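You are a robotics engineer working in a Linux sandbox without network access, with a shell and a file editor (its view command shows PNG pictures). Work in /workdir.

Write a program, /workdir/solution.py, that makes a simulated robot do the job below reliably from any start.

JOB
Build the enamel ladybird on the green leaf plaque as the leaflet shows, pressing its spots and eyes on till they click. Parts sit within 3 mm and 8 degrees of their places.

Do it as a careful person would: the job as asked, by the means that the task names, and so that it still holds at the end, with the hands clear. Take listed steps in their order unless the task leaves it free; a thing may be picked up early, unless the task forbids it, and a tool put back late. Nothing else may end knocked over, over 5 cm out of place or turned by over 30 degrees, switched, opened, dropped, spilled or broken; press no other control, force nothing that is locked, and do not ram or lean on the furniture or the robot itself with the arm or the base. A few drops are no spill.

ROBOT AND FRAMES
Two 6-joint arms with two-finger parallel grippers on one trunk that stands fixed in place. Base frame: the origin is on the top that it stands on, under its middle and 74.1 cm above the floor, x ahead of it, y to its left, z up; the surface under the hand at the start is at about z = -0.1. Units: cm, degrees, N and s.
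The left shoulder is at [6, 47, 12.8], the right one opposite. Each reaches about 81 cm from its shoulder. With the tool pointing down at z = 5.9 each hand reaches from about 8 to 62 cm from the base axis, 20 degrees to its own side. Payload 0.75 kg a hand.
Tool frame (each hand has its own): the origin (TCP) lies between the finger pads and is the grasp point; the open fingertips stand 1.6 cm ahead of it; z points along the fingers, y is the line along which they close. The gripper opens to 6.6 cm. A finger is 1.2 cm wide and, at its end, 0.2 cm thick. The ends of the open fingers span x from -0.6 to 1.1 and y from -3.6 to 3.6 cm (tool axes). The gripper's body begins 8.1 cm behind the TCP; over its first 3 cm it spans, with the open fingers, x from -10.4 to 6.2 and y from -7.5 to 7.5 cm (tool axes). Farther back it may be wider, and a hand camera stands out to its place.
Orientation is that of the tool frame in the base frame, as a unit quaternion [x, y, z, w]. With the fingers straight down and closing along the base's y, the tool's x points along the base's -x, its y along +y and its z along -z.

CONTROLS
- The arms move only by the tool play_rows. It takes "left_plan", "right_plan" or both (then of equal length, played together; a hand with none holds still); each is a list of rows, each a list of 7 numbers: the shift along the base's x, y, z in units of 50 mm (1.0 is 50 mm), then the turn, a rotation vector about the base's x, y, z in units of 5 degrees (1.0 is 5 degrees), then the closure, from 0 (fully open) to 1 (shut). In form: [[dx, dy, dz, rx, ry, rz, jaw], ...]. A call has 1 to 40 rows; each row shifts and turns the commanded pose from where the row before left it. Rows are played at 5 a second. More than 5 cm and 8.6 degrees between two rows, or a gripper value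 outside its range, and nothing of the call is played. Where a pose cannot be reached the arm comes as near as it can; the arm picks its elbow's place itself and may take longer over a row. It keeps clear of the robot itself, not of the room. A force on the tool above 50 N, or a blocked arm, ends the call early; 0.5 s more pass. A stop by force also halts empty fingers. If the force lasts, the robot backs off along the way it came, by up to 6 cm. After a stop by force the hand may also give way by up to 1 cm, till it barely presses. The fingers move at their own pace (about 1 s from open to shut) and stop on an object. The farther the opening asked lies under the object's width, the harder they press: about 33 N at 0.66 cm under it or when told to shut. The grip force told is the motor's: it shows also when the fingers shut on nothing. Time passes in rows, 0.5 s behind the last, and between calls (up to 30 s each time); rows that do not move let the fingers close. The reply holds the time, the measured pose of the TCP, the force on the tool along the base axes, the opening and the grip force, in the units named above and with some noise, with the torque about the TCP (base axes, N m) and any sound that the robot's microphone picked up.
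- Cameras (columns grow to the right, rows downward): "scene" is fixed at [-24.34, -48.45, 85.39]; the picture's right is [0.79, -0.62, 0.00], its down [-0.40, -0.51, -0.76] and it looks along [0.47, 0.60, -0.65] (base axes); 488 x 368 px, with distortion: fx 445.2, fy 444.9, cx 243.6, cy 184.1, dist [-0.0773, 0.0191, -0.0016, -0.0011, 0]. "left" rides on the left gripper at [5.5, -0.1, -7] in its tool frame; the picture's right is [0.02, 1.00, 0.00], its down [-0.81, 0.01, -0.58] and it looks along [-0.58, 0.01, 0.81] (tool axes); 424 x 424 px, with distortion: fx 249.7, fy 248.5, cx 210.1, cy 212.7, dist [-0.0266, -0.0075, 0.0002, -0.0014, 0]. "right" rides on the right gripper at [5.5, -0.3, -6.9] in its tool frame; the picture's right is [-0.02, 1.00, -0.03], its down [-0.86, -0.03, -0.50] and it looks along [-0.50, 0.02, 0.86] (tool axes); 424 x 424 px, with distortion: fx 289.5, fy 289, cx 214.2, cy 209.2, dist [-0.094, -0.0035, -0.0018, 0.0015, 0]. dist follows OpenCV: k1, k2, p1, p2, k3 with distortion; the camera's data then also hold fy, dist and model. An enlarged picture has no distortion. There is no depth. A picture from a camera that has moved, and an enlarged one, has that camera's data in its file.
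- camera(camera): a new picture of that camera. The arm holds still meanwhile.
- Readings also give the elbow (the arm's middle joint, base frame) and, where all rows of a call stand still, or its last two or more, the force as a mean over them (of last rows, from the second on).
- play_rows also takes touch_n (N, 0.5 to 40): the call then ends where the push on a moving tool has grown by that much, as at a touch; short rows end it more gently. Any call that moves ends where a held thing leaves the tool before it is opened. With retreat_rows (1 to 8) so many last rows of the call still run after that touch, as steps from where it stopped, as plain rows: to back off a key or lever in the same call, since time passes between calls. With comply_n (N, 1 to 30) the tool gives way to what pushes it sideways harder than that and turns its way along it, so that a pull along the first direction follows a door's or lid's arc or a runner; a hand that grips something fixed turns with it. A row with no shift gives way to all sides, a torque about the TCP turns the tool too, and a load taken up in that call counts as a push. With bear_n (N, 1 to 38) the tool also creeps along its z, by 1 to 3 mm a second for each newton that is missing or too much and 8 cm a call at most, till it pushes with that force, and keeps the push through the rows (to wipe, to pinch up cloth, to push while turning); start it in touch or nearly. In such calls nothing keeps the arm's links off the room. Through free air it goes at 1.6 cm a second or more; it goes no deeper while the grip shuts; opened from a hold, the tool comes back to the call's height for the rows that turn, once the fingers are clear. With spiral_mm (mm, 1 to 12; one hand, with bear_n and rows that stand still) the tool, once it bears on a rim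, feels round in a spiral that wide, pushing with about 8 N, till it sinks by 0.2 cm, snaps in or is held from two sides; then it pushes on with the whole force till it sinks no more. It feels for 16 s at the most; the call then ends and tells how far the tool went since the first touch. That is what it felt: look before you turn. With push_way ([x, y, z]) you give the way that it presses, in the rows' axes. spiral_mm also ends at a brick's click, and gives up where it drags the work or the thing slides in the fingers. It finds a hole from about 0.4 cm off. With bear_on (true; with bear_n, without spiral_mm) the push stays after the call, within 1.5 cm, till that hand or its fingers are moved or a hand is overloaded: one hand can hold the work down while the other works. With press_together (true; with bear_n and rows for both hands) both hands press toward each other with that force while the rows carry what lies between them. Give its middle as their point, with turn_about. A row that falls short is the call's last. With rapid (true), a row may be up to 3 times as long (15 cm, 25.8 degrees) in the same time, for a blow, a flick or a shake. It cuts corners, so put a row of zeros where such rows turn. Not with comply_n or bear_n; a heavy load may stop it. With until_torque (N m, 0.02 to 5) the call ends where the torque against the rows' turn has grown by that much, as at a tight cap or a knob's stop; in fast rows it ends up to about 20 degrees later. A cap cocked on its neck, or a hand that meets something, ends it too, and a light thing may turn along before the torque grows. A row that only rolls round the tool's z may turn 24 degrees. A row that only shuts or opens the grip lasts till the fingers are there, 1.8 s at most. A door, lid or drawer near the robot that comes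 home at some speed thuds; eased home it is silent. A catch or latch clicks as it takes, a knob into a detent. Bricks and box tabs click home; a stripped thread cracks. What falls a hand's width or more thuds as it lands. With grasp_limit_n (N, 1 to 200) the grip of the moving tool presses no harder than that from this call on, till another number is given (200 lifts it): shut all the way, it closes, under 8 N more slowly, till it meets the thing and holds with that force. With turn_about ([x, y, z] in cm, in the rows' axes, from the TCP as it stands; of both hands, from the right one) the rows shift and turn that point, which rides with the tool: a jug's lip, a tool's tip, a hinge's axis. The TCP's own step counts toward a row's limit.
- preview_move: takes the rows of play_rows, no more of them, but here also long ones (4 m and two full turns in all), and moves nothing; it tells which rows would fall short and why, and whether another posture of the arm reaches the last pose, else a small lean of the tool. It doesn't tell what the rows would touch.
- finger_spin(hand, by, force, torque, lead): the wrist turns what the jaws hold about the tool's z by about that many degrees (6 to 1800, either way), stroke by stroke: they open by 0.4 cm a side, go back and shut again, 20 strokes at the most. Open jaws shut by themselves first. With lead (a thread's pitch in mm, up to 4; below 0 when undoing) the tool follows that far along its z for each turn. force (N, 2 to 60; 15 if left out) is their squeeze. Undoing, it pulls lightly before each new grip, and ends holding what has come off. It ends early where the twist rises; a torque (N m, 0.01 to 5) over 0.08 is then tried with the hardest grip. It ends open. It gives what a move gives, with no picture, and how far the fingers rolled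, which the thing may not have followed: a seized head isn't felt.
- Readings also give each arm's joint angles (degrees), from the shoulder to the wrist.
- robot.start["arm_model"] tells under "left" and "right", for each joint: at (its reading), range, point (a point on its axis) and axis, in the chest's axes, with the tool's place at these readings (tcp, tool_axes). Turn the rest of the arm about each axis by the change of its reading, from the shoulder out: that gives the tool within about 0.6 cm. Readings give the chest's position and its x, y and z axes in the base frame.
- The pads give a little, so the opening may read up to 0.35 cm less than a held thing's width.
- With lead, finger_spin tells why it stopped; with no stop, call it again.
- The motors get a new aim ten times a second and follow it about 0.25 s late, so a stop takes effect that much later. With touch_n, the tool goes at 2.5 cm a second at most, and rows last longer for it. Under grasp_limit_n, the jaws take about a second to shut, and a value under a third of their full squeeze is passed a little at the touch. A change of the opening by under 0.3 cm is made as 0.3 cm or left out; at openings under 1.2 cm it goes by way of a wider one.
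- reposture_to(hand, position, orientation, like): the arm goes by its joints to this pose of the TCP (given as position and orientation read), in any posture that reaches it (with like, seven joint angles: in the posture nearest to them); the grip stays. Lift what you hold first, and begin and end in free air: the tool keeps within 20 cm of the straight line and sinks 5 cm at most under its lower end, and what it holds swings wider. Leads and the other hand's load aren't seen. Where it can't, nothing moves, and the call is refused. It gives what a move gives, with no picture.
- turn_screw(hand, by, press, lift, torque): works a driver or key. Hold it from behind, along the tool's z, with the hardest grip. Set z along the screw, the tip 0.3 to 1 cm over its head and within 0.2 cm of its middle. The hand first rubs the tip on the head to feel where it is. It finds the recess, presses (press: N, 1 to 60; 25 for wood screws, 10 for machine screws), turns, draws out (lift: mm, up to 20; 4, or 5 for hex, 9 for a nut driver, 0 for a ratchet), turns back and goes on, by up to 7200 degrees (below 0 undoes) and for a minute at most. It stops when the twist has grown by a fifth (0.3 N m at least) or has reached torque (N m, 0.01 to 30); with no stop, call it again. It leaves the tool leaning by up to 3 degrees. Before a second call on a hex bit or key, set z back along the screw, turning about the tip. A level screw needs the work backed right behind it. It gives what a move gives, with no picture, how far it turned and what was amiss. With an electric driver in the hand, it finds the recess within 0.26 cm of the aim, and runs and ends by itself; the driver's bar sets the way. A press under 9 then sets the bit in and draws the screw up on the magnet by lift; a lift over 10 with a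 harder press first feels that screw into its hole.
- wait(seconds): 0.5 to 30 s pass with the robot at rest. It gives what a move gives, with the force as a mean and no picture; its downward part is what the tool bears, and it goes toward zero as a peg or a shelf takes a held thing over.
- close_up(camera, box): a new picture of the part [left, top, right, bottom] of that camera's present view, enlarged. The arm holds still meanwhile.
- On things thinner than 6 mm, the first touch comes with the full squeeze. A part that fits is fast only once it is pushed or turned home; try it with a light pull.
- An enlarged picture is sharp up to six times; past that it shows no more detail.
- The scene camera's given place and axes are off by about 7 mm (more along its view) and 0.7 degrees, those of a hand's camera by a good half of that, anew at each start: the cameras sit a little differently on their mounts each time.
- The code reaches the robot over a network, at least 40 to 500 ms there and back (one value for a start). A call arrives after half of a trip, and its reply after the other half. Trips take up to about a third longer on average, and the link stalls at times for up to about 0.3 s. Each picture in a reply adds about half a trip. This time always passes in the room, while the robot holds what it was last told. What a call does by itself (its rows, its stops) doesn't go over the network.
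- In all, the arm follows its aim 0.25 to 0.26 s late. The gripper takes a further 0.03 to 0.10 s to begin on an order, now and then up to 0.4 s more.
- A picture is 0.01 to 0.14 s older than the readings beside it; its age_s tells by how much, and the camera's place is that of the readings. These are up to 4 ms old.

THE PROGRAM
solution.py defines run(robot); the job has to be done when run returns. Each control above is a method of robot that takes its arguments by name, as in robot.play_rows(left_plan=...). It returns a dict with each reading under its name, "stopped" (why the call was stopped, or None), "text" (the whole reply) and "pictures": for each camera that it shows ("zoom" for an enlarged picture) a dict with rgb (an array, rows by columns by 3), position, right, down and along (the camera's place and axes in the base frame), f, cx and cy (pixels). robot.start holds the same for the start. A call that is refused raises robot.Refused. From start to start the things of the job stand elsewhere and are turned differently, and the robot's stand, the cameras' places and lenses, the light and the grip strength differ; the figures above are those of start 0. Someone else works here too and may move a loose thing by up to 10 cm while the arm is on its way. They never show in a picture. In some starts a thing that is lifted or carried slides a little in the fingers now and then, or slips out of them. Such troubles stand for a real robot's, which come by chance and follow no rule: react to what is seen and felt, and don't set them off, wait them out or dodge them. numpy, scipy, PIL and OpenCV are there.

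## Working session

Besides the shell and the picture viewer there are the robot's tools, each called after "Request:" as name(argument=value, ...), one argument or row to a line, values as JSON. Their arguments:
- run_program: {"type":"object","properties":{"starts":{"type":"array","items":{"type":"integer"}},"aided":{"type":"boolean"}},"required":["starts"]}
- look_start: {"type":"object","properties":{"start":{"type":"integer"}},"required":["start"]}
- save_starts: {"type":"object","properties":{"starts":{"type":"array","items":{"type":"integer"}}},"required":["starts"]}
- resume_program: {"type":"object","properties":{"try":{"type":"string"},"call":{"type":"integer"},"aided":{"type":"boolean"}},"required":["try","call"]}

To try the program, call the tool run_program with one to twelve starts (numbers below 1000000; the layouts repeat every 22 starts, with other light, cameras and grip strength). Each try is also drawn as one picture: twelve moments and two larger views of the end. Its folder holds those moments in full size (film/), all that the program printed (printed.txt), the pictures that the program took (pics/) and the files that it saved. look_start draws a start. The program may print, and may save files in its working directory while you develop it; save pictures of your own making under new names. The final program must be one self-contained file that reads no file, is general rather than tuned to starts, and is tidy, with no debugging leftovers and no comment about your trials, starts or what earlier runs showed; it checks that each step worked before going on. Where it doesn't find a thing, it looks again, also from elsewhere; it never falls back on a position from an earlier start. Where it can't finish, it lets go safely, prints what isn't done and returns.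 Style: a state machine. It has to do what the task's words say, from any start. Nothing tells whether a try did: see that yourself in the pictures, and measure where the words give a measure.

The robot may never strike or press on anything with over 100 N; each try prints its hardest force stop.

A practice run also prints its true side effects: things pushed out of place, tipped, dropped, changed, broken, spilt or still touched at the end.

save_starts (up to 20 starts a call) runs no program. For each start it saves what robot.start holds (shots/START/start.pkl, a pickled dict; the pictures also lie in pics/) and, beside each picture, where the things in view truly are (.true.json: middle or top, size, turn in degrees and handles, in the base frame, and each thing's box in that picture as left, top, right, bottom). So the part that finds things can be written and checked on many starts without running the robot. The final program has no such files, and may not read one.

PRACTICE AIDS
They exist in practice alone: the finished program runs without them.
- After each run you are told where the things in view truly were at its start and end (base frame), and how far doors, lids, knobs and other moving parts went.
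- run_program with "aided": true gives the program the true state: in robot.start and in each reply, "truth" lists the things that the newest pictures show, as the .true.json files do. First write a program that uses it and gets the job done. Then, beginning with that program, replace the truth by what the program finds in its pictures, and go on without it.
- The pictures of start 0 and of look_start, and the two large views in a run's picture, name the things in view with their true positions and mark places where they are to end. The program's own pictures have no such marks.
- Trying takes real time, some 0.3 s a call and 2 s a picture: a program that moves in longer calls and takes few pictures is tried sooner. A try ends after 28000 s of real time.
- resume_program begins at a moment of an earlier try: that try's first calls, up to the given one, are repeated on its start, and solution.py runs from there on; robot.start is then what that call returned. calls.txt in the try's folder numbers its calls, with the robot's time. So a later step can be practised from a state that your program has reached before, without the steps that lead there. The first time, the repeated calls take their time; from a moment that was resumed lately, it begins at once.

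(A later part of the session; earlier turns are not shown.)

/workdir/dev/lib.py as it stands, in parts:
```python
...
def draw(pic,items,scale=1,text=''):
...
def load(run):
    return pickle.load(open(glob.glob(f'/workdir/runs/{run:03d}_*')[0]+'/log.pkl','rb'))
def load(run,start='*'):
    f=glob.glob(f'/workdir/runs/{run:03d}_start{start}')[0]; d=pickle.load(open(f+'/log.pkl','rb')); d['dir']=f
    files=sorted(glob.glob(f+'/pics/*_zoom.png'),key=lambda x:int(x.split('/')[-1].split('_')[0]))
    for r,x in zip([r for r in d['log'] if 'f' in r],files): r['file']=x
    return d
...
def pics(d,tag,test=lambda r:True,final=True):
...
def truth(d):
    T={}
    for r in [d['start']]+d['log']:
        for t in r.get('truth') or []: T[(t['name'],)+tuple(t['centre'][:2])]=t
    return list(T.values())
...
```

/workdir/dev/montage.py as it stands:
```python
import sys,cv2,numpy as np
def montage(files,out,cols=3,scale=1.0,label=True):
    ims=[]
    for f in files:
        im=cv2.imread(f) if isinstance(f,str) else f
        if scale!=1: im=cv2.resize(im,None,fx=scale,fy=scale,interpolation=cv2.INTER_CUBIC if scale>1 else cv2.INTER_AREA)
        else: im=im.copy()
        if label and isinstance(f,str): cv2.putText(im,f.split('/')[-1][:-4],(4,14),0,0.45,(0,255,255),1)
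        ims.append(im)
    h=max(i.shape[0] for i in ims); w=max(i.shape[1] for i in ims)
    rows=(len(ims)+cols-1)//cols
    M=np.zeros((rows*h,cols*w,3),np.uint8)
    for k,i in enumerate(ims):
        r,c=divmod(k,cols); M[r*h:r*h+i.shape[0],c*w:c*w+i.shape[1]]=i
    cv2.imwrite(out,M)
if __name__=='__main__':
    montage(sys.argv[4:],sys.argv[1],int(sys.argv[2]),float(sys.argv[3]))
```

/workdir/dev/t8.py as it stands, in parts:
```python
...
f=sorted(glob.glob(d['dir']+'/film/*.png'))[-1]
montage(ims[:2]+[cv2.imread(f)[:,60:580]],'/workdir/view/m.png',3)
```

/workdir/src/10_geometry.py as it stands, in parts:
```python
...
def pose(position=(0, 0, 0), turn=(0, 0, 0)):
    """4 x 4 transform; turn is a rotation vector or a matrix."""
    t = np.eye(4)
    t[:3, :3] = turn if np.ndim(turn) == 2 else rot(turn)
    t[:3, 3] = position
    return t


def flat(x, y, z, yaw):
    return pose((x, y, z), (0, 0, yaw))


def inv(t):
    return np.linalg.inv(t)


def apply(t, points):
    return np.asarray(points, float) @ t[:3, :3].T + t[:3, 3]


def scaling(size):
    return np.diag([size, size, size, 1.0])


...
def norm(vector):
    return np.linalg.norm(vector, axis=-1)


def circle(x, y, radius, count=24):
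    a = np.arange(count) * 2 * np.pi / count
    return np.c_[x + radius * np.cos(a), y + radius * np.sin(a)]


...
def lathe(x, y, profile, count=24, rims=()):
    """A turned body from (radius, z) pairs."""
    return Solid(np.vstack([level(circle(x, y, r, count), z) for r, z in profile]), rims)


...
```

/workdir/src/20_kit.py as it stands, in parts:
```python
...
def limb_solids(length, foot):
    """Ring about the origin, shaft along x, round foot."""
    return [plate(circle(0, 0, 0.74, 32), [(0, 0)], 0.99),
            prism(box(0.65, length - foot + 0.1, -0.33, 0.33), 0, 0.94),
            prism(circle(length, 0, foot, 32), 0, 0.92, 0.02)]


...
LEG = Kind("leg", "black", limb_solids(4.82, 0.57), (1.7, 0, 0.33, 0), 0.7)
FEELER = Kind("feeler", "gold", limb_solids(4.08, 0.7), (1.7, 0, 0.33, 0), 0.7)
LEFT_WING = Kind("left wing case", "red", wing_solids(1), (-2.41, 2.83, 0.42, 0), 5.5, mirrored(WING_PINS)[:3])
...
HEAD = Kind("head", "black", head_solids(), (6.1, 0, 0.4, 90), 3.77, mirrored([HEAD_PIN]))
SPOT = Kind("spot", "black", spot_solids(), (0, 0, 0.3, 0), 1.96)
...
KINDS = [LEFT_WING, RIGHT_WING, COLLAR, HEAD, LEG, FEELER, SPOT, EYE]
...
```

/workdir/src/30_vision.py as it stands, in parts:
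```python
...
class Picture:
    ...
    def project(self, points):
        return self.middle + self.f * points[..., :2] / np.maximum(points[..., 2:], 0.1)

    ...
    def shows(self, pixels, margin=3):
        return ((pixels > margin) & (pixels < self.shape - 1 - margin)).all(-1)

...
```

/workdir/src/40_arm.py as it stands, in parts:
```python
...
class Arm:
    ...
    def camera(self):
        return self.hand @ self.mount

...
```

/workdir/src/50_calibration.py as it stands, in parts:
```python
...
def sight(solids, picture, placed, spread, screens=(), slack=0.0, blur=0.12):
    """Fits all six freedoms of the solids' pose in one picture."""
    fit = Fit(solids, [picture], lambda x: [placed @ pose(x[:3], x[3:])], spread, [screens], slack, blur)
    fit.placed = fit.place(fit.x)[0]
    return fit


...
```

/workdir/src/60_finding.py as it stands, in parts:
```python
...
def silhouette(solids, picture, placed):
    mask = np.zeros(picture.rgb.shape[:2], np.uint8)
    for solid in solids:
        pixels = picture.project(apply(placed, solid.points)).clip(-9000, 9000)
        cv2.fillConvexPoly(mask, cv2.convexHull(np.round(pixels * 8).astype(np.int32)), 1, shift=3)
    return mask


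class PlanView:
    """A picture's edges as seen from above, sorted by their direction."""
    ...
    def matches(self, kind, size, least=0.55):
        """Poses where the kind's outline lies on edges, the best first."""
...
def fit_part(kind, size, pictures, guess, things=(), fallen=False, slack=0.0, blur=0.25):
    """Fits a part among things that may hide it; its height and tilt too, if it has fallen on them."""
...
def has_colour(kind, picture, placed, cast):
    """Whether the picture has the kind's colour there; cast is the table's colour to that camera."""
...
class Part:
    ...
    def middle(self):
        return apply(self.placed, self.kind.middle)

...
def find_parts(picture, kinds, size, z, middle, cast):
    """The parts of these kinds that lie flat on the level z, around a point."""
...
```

```bash
cd /workdir && grep -v "_sight_loose\|jaws\|lower gate 1.00" runs/018_start128/trace.txt | sed -n 7,200p | cut -c1-170 | grep -v "s pick\|s release" | head -120
```

```text
[107] 188s choose (0, 'leg')
   left [47.68 33.57 -0.31] yaw -12 grip 0 lean -0 None
DROP
[136] 217s slipped (0, 'leg')
[137] 217s lost (0, 'leg')
[137] 217s find_fallen (0, 'leg')
  #143 fallen 0.66 1.87 [36.4  15.32  1.24] tilt 17 truth [([36.6, 15.5, 1.5], 17)] 0s
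[146] 234s choose (0, 'leg')
   left [52.08 41.12 -0.31] yaw -39 grip 0 lean -0 None
[164] 255s fit (0, 'leg')
  #167 fitted sup 0.92/109 x [ 0.03 -0.01 -0.    0.12 -0.51  0.04]
  #167 fitted sup 0.93/94 x [  0.11   0.01   0.4    0.45 -20.39   0.01]
  #168 _sight_plaque sup 0.72/371 x [-0.08 -0.02  0.03 -0.02]
  #171 fitted sup 0.89/109 x [ 0.03 -0.    0.01 -0.04 -0.16  0.01]
  #171 fitted sup 0.85/96 x [  0.19   0.03   0.14   0.09 -17.45  -0.02]
  #172 _sight_plaque sup 0.76/294 x [-0.01 -0.03  0.03 -0.09]
  lower gate 0.54: 10@131 11@88 22@55 17@50 0@43 4@43 2@35 0@27 1@19 3@9 2@-2 turned [0.23 0.3  0.14] stretch 45
[184] 285s check (0, 'leg')
  #187 _sight_plaque sup 0.80/535 x [ 0.02  0.01  0.01 -0.03]
  #188 check sup 0.87/180 x [-0.01 -0.02 -0.05  0.23  0.29  0.16]
[187] 288s tick_off (0, 'leg')
[187] 288s choose (1, 'leg')
   left [37.88 28.35 -0.31] yaw -11 grip 0 lean -0 None
DROP
[206] 312s slipped (1, 'leg')
[207] 313s lost (1, 'leg')
[207] 313s find_fallen (1, 'leg')
  #213 fallen 0.84 1.83 [34.02 19.85  0.69] tilt 6 truth [([34.1, 20.1, 0.9], 6)] 1s
[216] 328s choose (1, 'leg')
   left [38.98 47.11 -0.31] yaw 29 grip 0 lean -0 None
[232] 345s fit (1, 'leg')
  #235 fitted sup 0.94/107 x [-0.02  0.01 -0.01 -0.01 -0.79 -0.04]
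  #235 fitted sup 0.87/93 x [  0.02   0.03   0.51   1.02 -19.96  -0.02]
  #236 _sight_plaque sup 0.79/534 x [ 0.01 -0.02  0.05 -0.05]
  #239 fitted sup 0.85/107 x [-0.03 -0.   -0.01  0.02 -0.13 -0.  ]
  #239 fitted sup 0.84/92 x [  0.11   0.04   0.26   0.01 -18.42  -0.03]
  #240 _sight_plaque sup 0.83/477 x [ 0.   -0.03  0.07 -0.03]
  lower gate 0.45: 3@140 4@127 4@127 13@128 22@129 22@127 20@122 24@122 30@78 31@79 10@75 42@60 46@63 48@62 51@62 53@61 54@59 53@60 49@59 46@61 319@60 291@52 217@40 45@-5
[266] 394s check (1, 'leg')
  #269 _sight_plaque sup 0.32/793 x [-0.32  0.07  0.03  0.58]
  #270 check sup 0.52/237 x [0.04 0.06 0.19 0.3  0.21 5.11]
[269] 396s find_fallen (1, 'leg')
  #276 fallen 0.79 1.87 [38.15 16.62  1.14] tilt 89 truth [([38.3, 16.9, 1.4], 90)] 1s
[279] 409s choose (1, 'leg')
   left [46.73 28.21 -0.31] yaw -17 grip 180 lean -0 None
[297] 425s fit (1, 'leg')
  #300 fitted sup 0.90/99 x [-0.05 -0.01 -0.01  0.1  -0.2   0.23]
  #300 fitted sup 0.85/99 x [-0.04 -0.02  0.19  0.49 -5.94 -0.09]
  #301 _sight_plaque sup 0.29/382 x [-0.05 -0.21 -0.01  0.19]
[300] 429s follow_plaque (1, 'leg')
[303] 439s fit (1, 'leg')
  #307 fitted sup 0.88/98 x [-0.04 -0.01 -0.01  0.18 -0.21  0.16]
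  #307 fitted sup 0.88/96 x [-0.04 -0.03  0.22  0.52 -6.27 -0.07]
  #308 _sight_plaque sup 0.74/200 x [-0.04 -0.    0.01 -0.41]
  #311 fitted sup 0.89/100 x [-0.04 -0.02 -0.01  0.03 -0.19  0.17]
  #311 fitted sup 0.91/98 x [-0.03 -0.03  0.15  0.1  -6.27 -0.33]
  #312 _sight_plaque sup 0.83/96 x [-0.03  0.05  0.04  0.55]
  lower gate 0.72: 5@148 4@115 4@94 4@83 7@72 11@68 8@64 6@59 4@55 2@45 5@21 8@20 8@17 8@17 8@17 9@18 8@17 11@18 10@18 11@19 turned [-0.49 -0.43 -0.89] stretch 43
  WIGGLE [ 0.02 -0.02 -0.01 -0.24 -0.15 -0.82]
  lower gate 0.72: 2@17 3@17 3@17 3@17 3@17 4@17 6@18 6@18 turned [-0.02 -0.02  0.18] stretch 43
[343] 499s check (1, 'leg')
  #346 _sight_plaque sup 0.72/763 x [ 0.09 -0.03  0.03 -0.47]
  #347 check sup 0.80/160 x [ 0.02 -0.   -0.02 -0.78 -0.74  1.02]
[346] 501s tick_off (1, 'leg')
[346] 501s choose (2, 'leg')
   left [34.02 19.85  0.69] yaw 104 grip 0 lean -0 [42.14 47.44]
[349] 507s relocate (2, 'leg')
   2 ['collar 33,-11 1.76', 'eye 24,35 1.60', 'eye 21,64 1.49', 'feeler 36,37 1.81', 'feeler 40,40 1.71', 'head 34,-19 1.85', 'left wing case 25,-3 1.86', 'leg 59,35 1.85
[352] 511s find_fallen (2, 'leg')
  #357 fallen 0.76 1.40 [35.52 15.33  0.29] tilt 47 truth [] 1s
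  #363 fallen 0.73 1.91 [38.17 16.63  1.11] tilt 90 truth [([38.3, 16.9, 1.4], 90)] 1s
[366] 531s choose (2, 'leg')
   left [58.59 34.9  -0.31] yaw -157 grip 0 lean 36 [41.96 47.94]
[392] 554s lay_aside (2, 'leg')
[403] 565s choose (2, 'leg')
   left [41.89 48.07 -0.31] yaw 55 grip 180 lean -0 None
DROP
[425] 589s slipped (2, 'leg')
[426] 589s lost (2, 'leg')
[426] 589s find_fallen (2, 'leg')
  #432 fallen 0.67 1.73 [34.08 21.92  0.49] tilt 89 truth [([34.2, 22.1, 0.7], 91)] 1s
[435] 603s choose (2, 'leg')
[435] 603s search (2, 'leg')
   2 ['collar 33,-11 1.76', 'eye 24,35 1.60', 'eye 21,64 1.49', 'feeler 36,37 1.81', 'feeler 40,40 1.71', 'head 34,-19 1.85', 'left wing case 25,-3 1.86', 'leg 38,17 1.91
[466] 652s choose (2, 'leg')
[466] 653s search (2, 'leg')
   2 ['collar 33,-11 1.76', 'eye 24,35 1.60', 'eye 21,64 1.49', 'feeler 36,37 1.81', 'feeler 40,40 1.71', 'head 34,-19 1.85', 'left wing case 25,-3 1.86', 'leg 38,17 1.91
[498] 702s choose (2, 'leg')
[498] 702s search (2, 'leg')
   2 ['collar 33,-11 1.76', 'eye 24,35 1.60', 'eye 21,64 1.49', 'feeler 36,37 1.81', 'feeler 40,40 1.71', 'head 34,-19 1.85', 'left wing case 25,-3 1.86', 'leg 38,17 1.91
[530] 746s choose (2, 'leg')
[530] 747s search (2, 'leg')
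   2 ['collar 33,-11 1.76', 'eye 24,35 1.60', 'eye 21,64 1.49', 'feeler 36,37 1.81', 'feeler 40,40 1.71', 'head 34,-19 1.85', 'left wing case 25,-3 1.86', 'leg 38,17 1.91
[530] 747s finish (2, 'leg')
```

```bash
cd /workdir/dev && cat > t9.py <<'E'
from lib import *
ims=[]
for st,xy,kind in((112,(36.7,-4.4),HEAD),(117,(35.3,-2),SPOT),(117,(25.2,-11),LEFT_WING)):
    d=load(18,st); r=d['log'][-1]; k=0
    for p in pics(d,'view',lambda r:r['state']=='survey'):
        u=p.project(apply(inv(p.camera),[*xy,r['table']]))
        if p.shows(u):
            v=PlanView(p,r['table'],xy,18); m=[(round(float(s),2),apply(g,kind.middle).round(1)) for s,g in v.matches(kind,r['size'],.3) if norm(apply(g,kind.middle)[:2]-xy)<2]
            print(st,p.n,p.side,p.camera[:3,3],u,m[:1]); im=p.rgb[:,:,::-1].copy(); cv2.circle(im,tuple(map(int,u)),25,(255,0,255),1); cv2.putText(im,f'{st} {p.n}',(4,14),0,.5,(0,255,255)); ims.append(im)
montage(ims[:8],'/workdir/view/m.png',4,0.8)
E
python3 t9.py; cd ..; python3 - <<'E'
import glob,json,collections
c=collections.Counter()
for f in glob.glob('/workdir/shots/*/pics/*.true.json'):
    d=json.load(open(f)); d=d if isinstance(d,list) else d.get('things',d)
    for t in d:
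        if 'ladybird' in t['name'] or 'wing' in t['name']: c[t['name'],t.get('tilt')]+=1
print(c,len(glob.glob('/workdir/shots/*')))
E
```

```text
112 96 right [34.461 -5.574 35.58 ] [247.395 232.131] [(0.79, array([36.5, -4.3,  0.5]))]
112 105 right [ 31.836 -20.993  35.487] [ 15.406 329.309] [(0.52, array([36.4, -4.9,  0.5]))]
117 96 right [35.58  -1.734 34.606] [214.825 227.477] [(0.86, array([35.3, -2. ,  0.3]))]
117 92 left [15.837 -1.325 35.599] [ 30.304 271.629] [(0.48, array([ 25. , -10.7,   0.2]))]
117 96 right [35.58  -1.734 34.606] [254.695 415.27 ] [(0.46, array([ 25.2, -10.7,   0.2]))]
117 103 right [ 15.864 -19.487  35.178] [332.632 366.485] []
117 105 right [ 35.199 -19.466  35.24 ] [138.523   6.723] []
Counter({('ladybird leg', 0): 468, ('ladybird spot', 0): 234, ('ladybird feeler', 0): 156, ('right wing case', 0): 78, ('left wing case', 0): 78, ('ladybird collar', 0): 78, ('ladybird head', 0): 78}) 26
```

View /workdir/view/m.png

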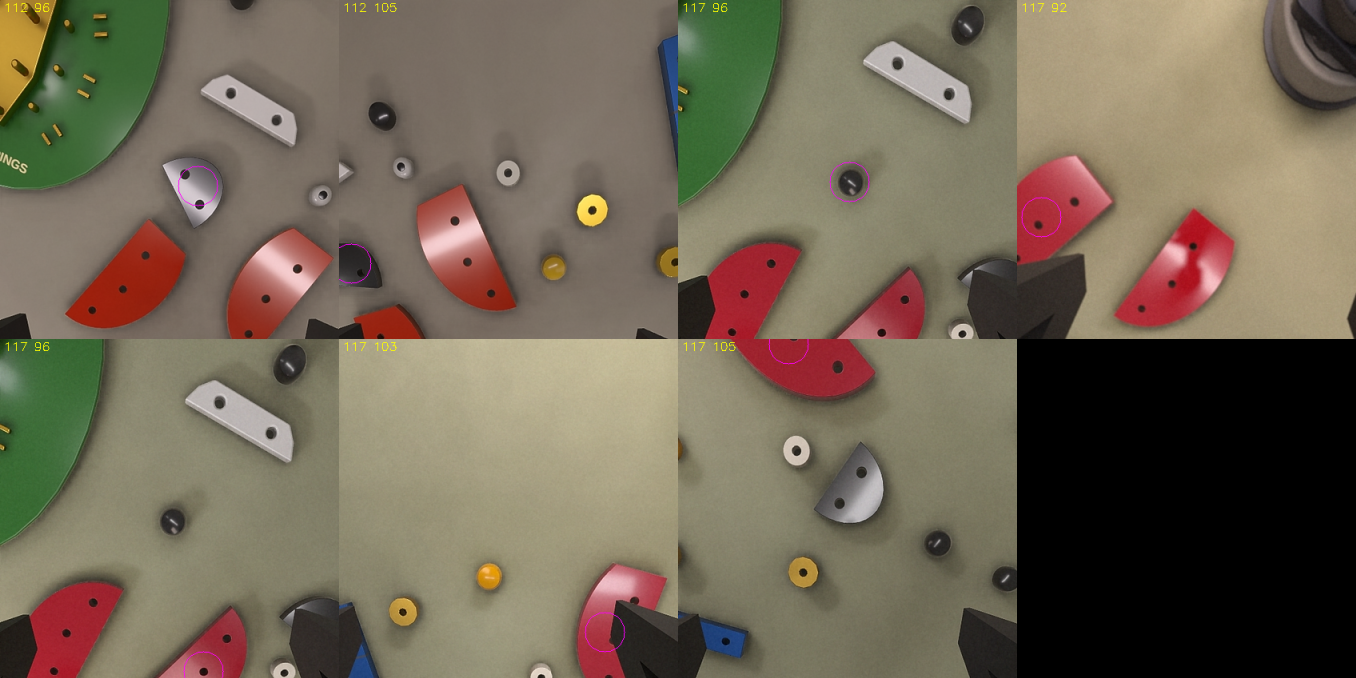

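```bash
cd /workdir/dev && sed -n 7p ../runs/018_start117/trace.txt | cut -c1-700; cat > t9.py <<'E'
from lib import *
d=load(18,117); r=d['log'][-1]
p=pics(d,'view',lambda r:r['n']==96)[0]; kind=SPOT; placed=inv(p.camera)@flat(35.3,-2,r['table'],0)@scaling(r['size']); cast=p.rec['cast']
mask = silhouette(kind.solids, p, placed); inside=p.rgb[cv2.erode(mask,np.ones((3,3)))>0]+10.
red, green, blue = np.log(inside / cast).T
print(cast,np.median(inside,0),np.median(red - green), np.median((red + green) / 2 - blue),has_colour(kind,p,placed,cast))
E
python3 t9.py; cat shapefit.py | head -50
```

```text
   2 ['collar 44,-3 1.90', 'eye 31,43 1.92', 'eye 20,46 1.91', 'eye 29,-17 1.50', 'feeler 53,32 1.73', 'feeler 34,34 1.69', 'head 34,-17 1.70', 'leg 39,50 1.75', 'leg 39,45 1.73', 'leg 48,39 1.72', 'leg 58,41 1.62', 'leg 49,45 1.58', 'leg 38,39 1.56', 'right wing case 23,2 1.82', 'spot 49,-4 1.79', 'spot 49,-17 1.78', 'spot 27,40 1.72', 'spot 42,-17 1.65', 'spot 20,36 1.48']
[124. 117. 101.] [58. 56. 54.] -0.011587615172387822 -0.12018308329185257 True
# joint fit of shape parameters and per-group poses
from lib import *
import lib
class Raw:
    def __init__(s,points,rims=()): s.points=np.vstack([points,*rims])
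def raw(build,P):
    old=lib.Solid; lib.Solid=Raw
    try: return np.vstack([s.points for s in build(P)])
    finally: lib.Solid=old
def samples(solids,placed,pic,screens=(),spacing=4):
    eye=inv(placed)[:3,3]; off=np.cumsum([0]+[len(s.points) for s in solids]); V=np.vstack([s.points for s in solids])
    E=np.vstack([s.edges(eye)+o for s,o in zip(solids,off)]); ends=V[E]
    seen=apply(placed,ends); px=pic.project(seen)
    L=np.minimum(norm(px[:,1]-px[:,0]),1500)*(seen[...,2].min(1)>1); tot=np.cumsum(L); m=np.arange(spacing/2,tot[-1],spacing); e=np.searchsorted(tot,m)
    t=((tot[e]-m)/L[e])[:,None]; E=E[e]; pts=V[E[:,1]]*(1-t)+V[E[:,0]]*t
    keep=pic.shows(pic.project(apply(placed,pts)),6)
    keep&=~np.any([b.hides(pts,eye,-0.004) for b in solids],0)
    for bodies,where,mg in screens:
        back=inv(where); keep&=~np.any([b.hides(apply(back@placed,pts),back[:3,3],mg) for b in bodies],0)
    return E[keep],t[keep]
def shapefit(build,P,free,groups,sigmas=(6,4,3,2,1.5,1.2,1,1),psig=0.15,pose_sig=(1,1,1,3,3,3),verbose=True):
    """groups: list of dict(placed=4x4, pics=[...])"""
    P=dict(P); n=len(free)
    for sg in sigmas:
        solids=build(P); V=raw(build,P)
        dV=np.stack([(raw(build,{**P,k:P[k]+1e-4})-V)/1e-4 for k in free],-1)
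        H=np.zeros((n+6*len(groups),)*2); b=np.zeros(len(H)); res=[]
        for gi,g in enumerate(groups):
            T=g['placed']
            for pic in g['pics']:
                E,t=samples(solids,T,pic,g.get('screens',()))
                if len(E)<3: continue
                pts=V[E[:,1]]*(1-t)+V[E[:,0]]*t; ways=V[E[:,0]]-V[E[:,1]]; ways/=norm(ways)[:,None]
                px,nr=outline_pixels(pts,ways,T,pic)
                G=np.stack([((pic.project(apply(T,pts+1e-4*e))-px)*nr).sum(1)/1e-4 for e in np.eye(3)],-1)
                J=np.zeros((len(E),len(H)))
                J[:,:n]=np.einsum('nk,nkp->np',G,dV[E[:,1]]*(1-t[...,None])+dV[E[:,0]]*t[...,None])
                J[:,n+6*gi:n+6*gi+3]=G; J[:,n+6*gi+3:n+6*gi+6]=np.cross(pts,G)*np.pi/180
                o,s=pic.edges_near(px,nr,int(3*sg+1)); tr=s/(s+12)
                pull=tr*np.exp(-.5*(o/sg)**2); tot=pull.sum(1); v=(pull*o).sum(1)/(tot+1e-9); w=tot/(tot+.25)/sg**2
                H+=(J.T*w)@J; b+=(J.T*w)@v; res.append(np.c_[v,w*sg**2])
        pr=np.r_[[ (psig*(20 if k.endswith('_a') else 1))**-2 for k in free],np.tile(np.array(pose_sig,float)**-2,len(groups))]
        d=np.linalg.solve(H+np.diag(pr),b)*1.3
        for i,k in enumerate(free): P[k]+=d[i]
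        for gi,g in enumerate(groups):
            e=d[n+6*gi:n+6*gi+6]; g['placed']=g['placed']@pose(e[:3],e[3:])
        res=np.vstack(res)
        if verbose: print(sg,len(res),'w',res[:,1].mean().round(3),'rms',np.sqrt((res[:,0]**2*res[:,1]).sum()/res[:,1].sum()).round(3),'step',abs(d[:n]).max().round(3))
    return P
```

```bash
cd /workdir/dev && cat >> t9.py <<'E'
print([(q.kind.name,q.middle.round(1),round(q.score,2)) for q in find_parts(p,KINDS,r['size'],r['table'],np.array([35,-2]),cast)])
v=PlanView(p,r['table'],(35,-2),18)
ims=[]
for s,g in v.matches(SPOT,r['size'])[:3]:
    f=fit_part(SPOT,r['size'],[p],g); print(s,g[:3,3],f.support,f.x,has_colour(SPOT,p,inv(p.camera)@g@scaling(r['size']),cast))
    u=p.project(apply(inv(p.camera),g[:3,3])).astype(int)*8
    ims.append(draw(p,[(SPOT.solids,inv(p.camera)@f.pose@scaling(r['size']))],8)[max(u[1]-200,0):u[1]+200,u[0]-200:u[0]+200])
montage(ims,'/workdir/view/m.png')
E
python3 t9.py
```

```text
[124. 117. 101.] [58. 56. 54.] -0.011587615172387822 -0.12018308329185257 True
[('collar', array([44.2, -3.2,  0.2]), np.float64(1.9)), ('spot', array([48.5, -4.3,  0.4]), np.float64(1.74))]
0.88254213 [48.4   -4.2   -0.364] 0.8591549295774648 [ 0.138 -0.082 -0.006] True
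0.8632513 [35.2   -2.    -0.364] 0.5370370370370371 [ 0.058 -0.153 -0.003] True
0.6128038 [44.2   -6.    -0.364] 0.3968253968253968 [ 0.13  -0.208 -0.001] False
```

View /workdir/view/m.png

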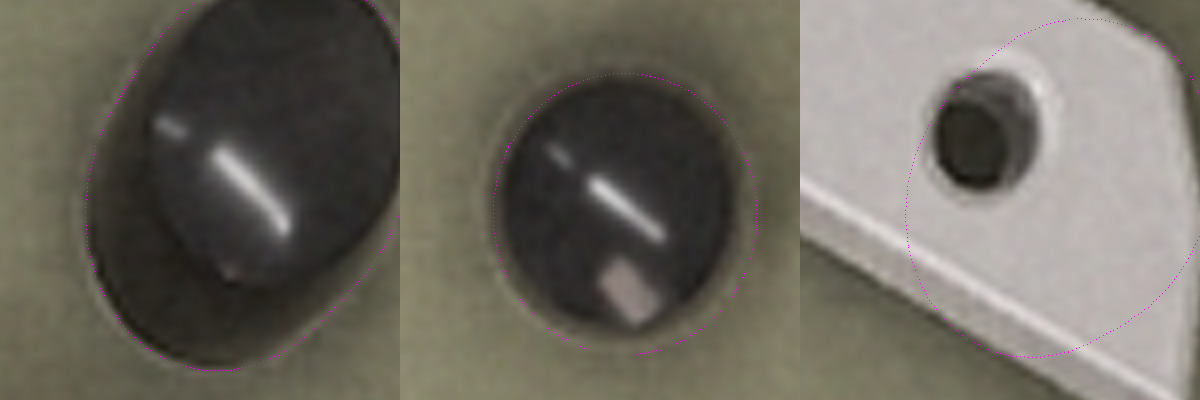

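```bash
cd /workdir/dev && cat > t9.py <<'E'
from lib import *
for st in (107,108,109,110,111,112,113,114,115,116,117,128):
    d=load(18,st); r=d['log'][-1]; T={}
    for t in d['start']['truth']+truth(d):
        if t.get('tilt',0)==0: T.setdefault(t['name'],t)
    print(st,round(r['size'],3),round(r['table'],2),round(T['ladybird spot']['centre'][2]-.7*r['size'],2),*[T[k]['size'] if k in T else None for k in('leaf plaque','left wing case','ladybird leg','ladybird spot','ladybird eye')])
E
python3 t9.py; sed -n 4,5p ../runs/018_start117/trace.txt; grep -A7 "choose (17" ../runs/018_start117/trace.txt | grep sight_loose
```

```text
107 0.981 -0.56 -0.59 [22.0, 25.5, 3.6] [5.4, 10.9, 1.1] [6.0, 1.5, 1.0] [1.9, 1.9, 1.4] None
108 1.058 -0.31 -0.24 [23.7, 27.5, 3.9] [5.8, 11.8, 1.2] [6.5, 1.6, 1.1] [2.1, 2.1, 1.5] None
109 0.959 -0.63 -0.57 [21.5, 24.9, 3.5] [5.3, 10.7, 1.1] [5.9, 1.4, 1.0] [1.9, 1.9, 1.3] None
110 0.96 -0.15 -0.07 [21.5, 24.9, 3.5] [5.3, 10.7, 1.1] [5.9, 1.4, 1.0] [1.9, 1.9, 1.3] None
111 1.05 -0.9 -0.83 [23.6, 27.3, 3.9] [5.8, 11.7, 1.2] [6.5, 1.6, 1.0] [2.1, 2.1, 1.5] None
112 1.033 -0.01 -0.02 [23.2, 26.9, 3.8] [5.7, 11.6, 1.1] [6.4, 1.6, 1.0] [2.0, 2.0, 1.4] None
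113 0.967 -0.31 -0.18 [21.6, 25.0, 3.5] [5.3, 10.8, 1.1] [5.9, 1.4, 1.0] [1.9, 1.9, 1.3] None
114 0.963 -0.94 -0.97 [21.6, 25.0, 3.5] [5.3, 10.7, 1.1] [5.9, 1.4, 1.0] [1.9, 1.9, 1.3] None
115 1.012 -0.05 -0.01 [22.7, 26.3, 3.7] [5.5, 11.3, 1.1] [6.2, 1.5, 1.0] [2.0, 2.0, 1.4] None
116 0.987 -0.69 -0.59 [22.1, 25.6, 3.6] [5.4, 11.0, 1.1] [6.0, 1.5, 1.0] [1.9, 1.9, 1.4] None
117 1.079 -0.36 -0.46 [24.2, 28.0, 4.0] [5.9, 12.1, 1.2] [6.6, 1.6, 1.1] [2.1, 2.1, 1.5] None
128 0.948 -0.78 -0.56 [21.3, 24.6, 3.5] [5.2, 10.6, 1.0] [5.8, 1.4, 0.9] [1.9, 1.9, 1.3] None
[  1.12   0.11  -0.24  -1.42  -0.85   1.99  -0.16   0.16  -0.21  -0.11   0.31   0.2   -1.48   0.05  -0.17   2.73   2.46  -1.69   0.05  -0.08  -0.6    0.25  -0.27  -0.22  -0.36   1.08  35.57  18.31
 -24.73] [ 1.  2.  4.  8. 13. 15. 14. 14.  3. 14.  4.  9.  8. 14.  4.  9. 15.  7. 16.  6.]
  #1415 _sight_loose sup 0.82/96 x [-0.01  0.02  0.03]
  #1418 _sight_loose sup 0.87/127 x [-0.06  0.03  0.08]
  #1435 _sight_loose sup 0.95/136 x [-0.01 -0.01  0.01]
  #1458 _sight_loose sup 0.80/96 x [ 0.14 -0.2   0.03]
  #1461 _sight_loose sup 0.81/127 x [-0.01 -0.01  0.03]
  #1468 _sight_loose sup 0.84/134 x [-0.02  0.   -0.06]
```

```bash
cd /workdir/dev && cat > t9.py <<'E'
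from lib import *
ims=[]
def limb(length,prof): return limb_solids(length,prof[0][0])[:2]+[lathe(length,0,prof,32)]
V={'feeler':[FEELER.solids,limb(4.08,[(.7,0),(.7,.7),(.64,.85),(.5,.94)]),limb(4.08,[(.7,0),(.7,.6),(.62,.8),(.45,.92),(.2,.96)]),limb(4.08,[(.55,0),(.66,.08),(.7,.22),(.7,.72),(.66,.86),(.55,.94)]),limb(4.08,[(.5,0),(.65,.1),(.71,.3),(.71,.7),(.65,.9),(.5,1.0)]),limb(4.08,[(.71,0),(.71,.75),(.65,.9),(.5,1.0)])],
 'leg':[LEG.solids,limb(4.82,[(.57,0),(.57,.7),(.52,.85),(.4,.94)]),limb(4.82,[(.42,0),(.53,.08),(.58,.22),(.58,.72),(.53,.86),(.42,.94)]),limb(4.82,[(.59,0),(.59,.75),(.53,.9),(.4,1.0)])]}
R=collections.defaultdict(list)
for st in (107,108,112,115,117):
    d=load(18,st)
    for name in V:
      for k,p in enumerate(pics(d,'_sight_loose',lambda r:r['kind']==name)[:6]):
        r=p.rec; W=inv(p.camera)@r['pose']@scaling(r['size'])
        F=[sight(s,p,W,(1,1,.03,.01,.01,10),[p.fingers],.6,.15) for s in V[name]]; R[name].append([f.support for f in F])
        if k==1 and st in(107,112,115): ims.append(draw(p,[(V[name][-1],F[-1].placed)],1))
for k in R: print(k,np.mean(R[k],0))
montage(ims,'/workdir/view/m.png',3)
E
python3 t9.py
```

```text
feeler [0.852 0.837 0.821 0.825 0.856 0.87 ]
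leg [0.913 0.864 0.896 0.903]
```

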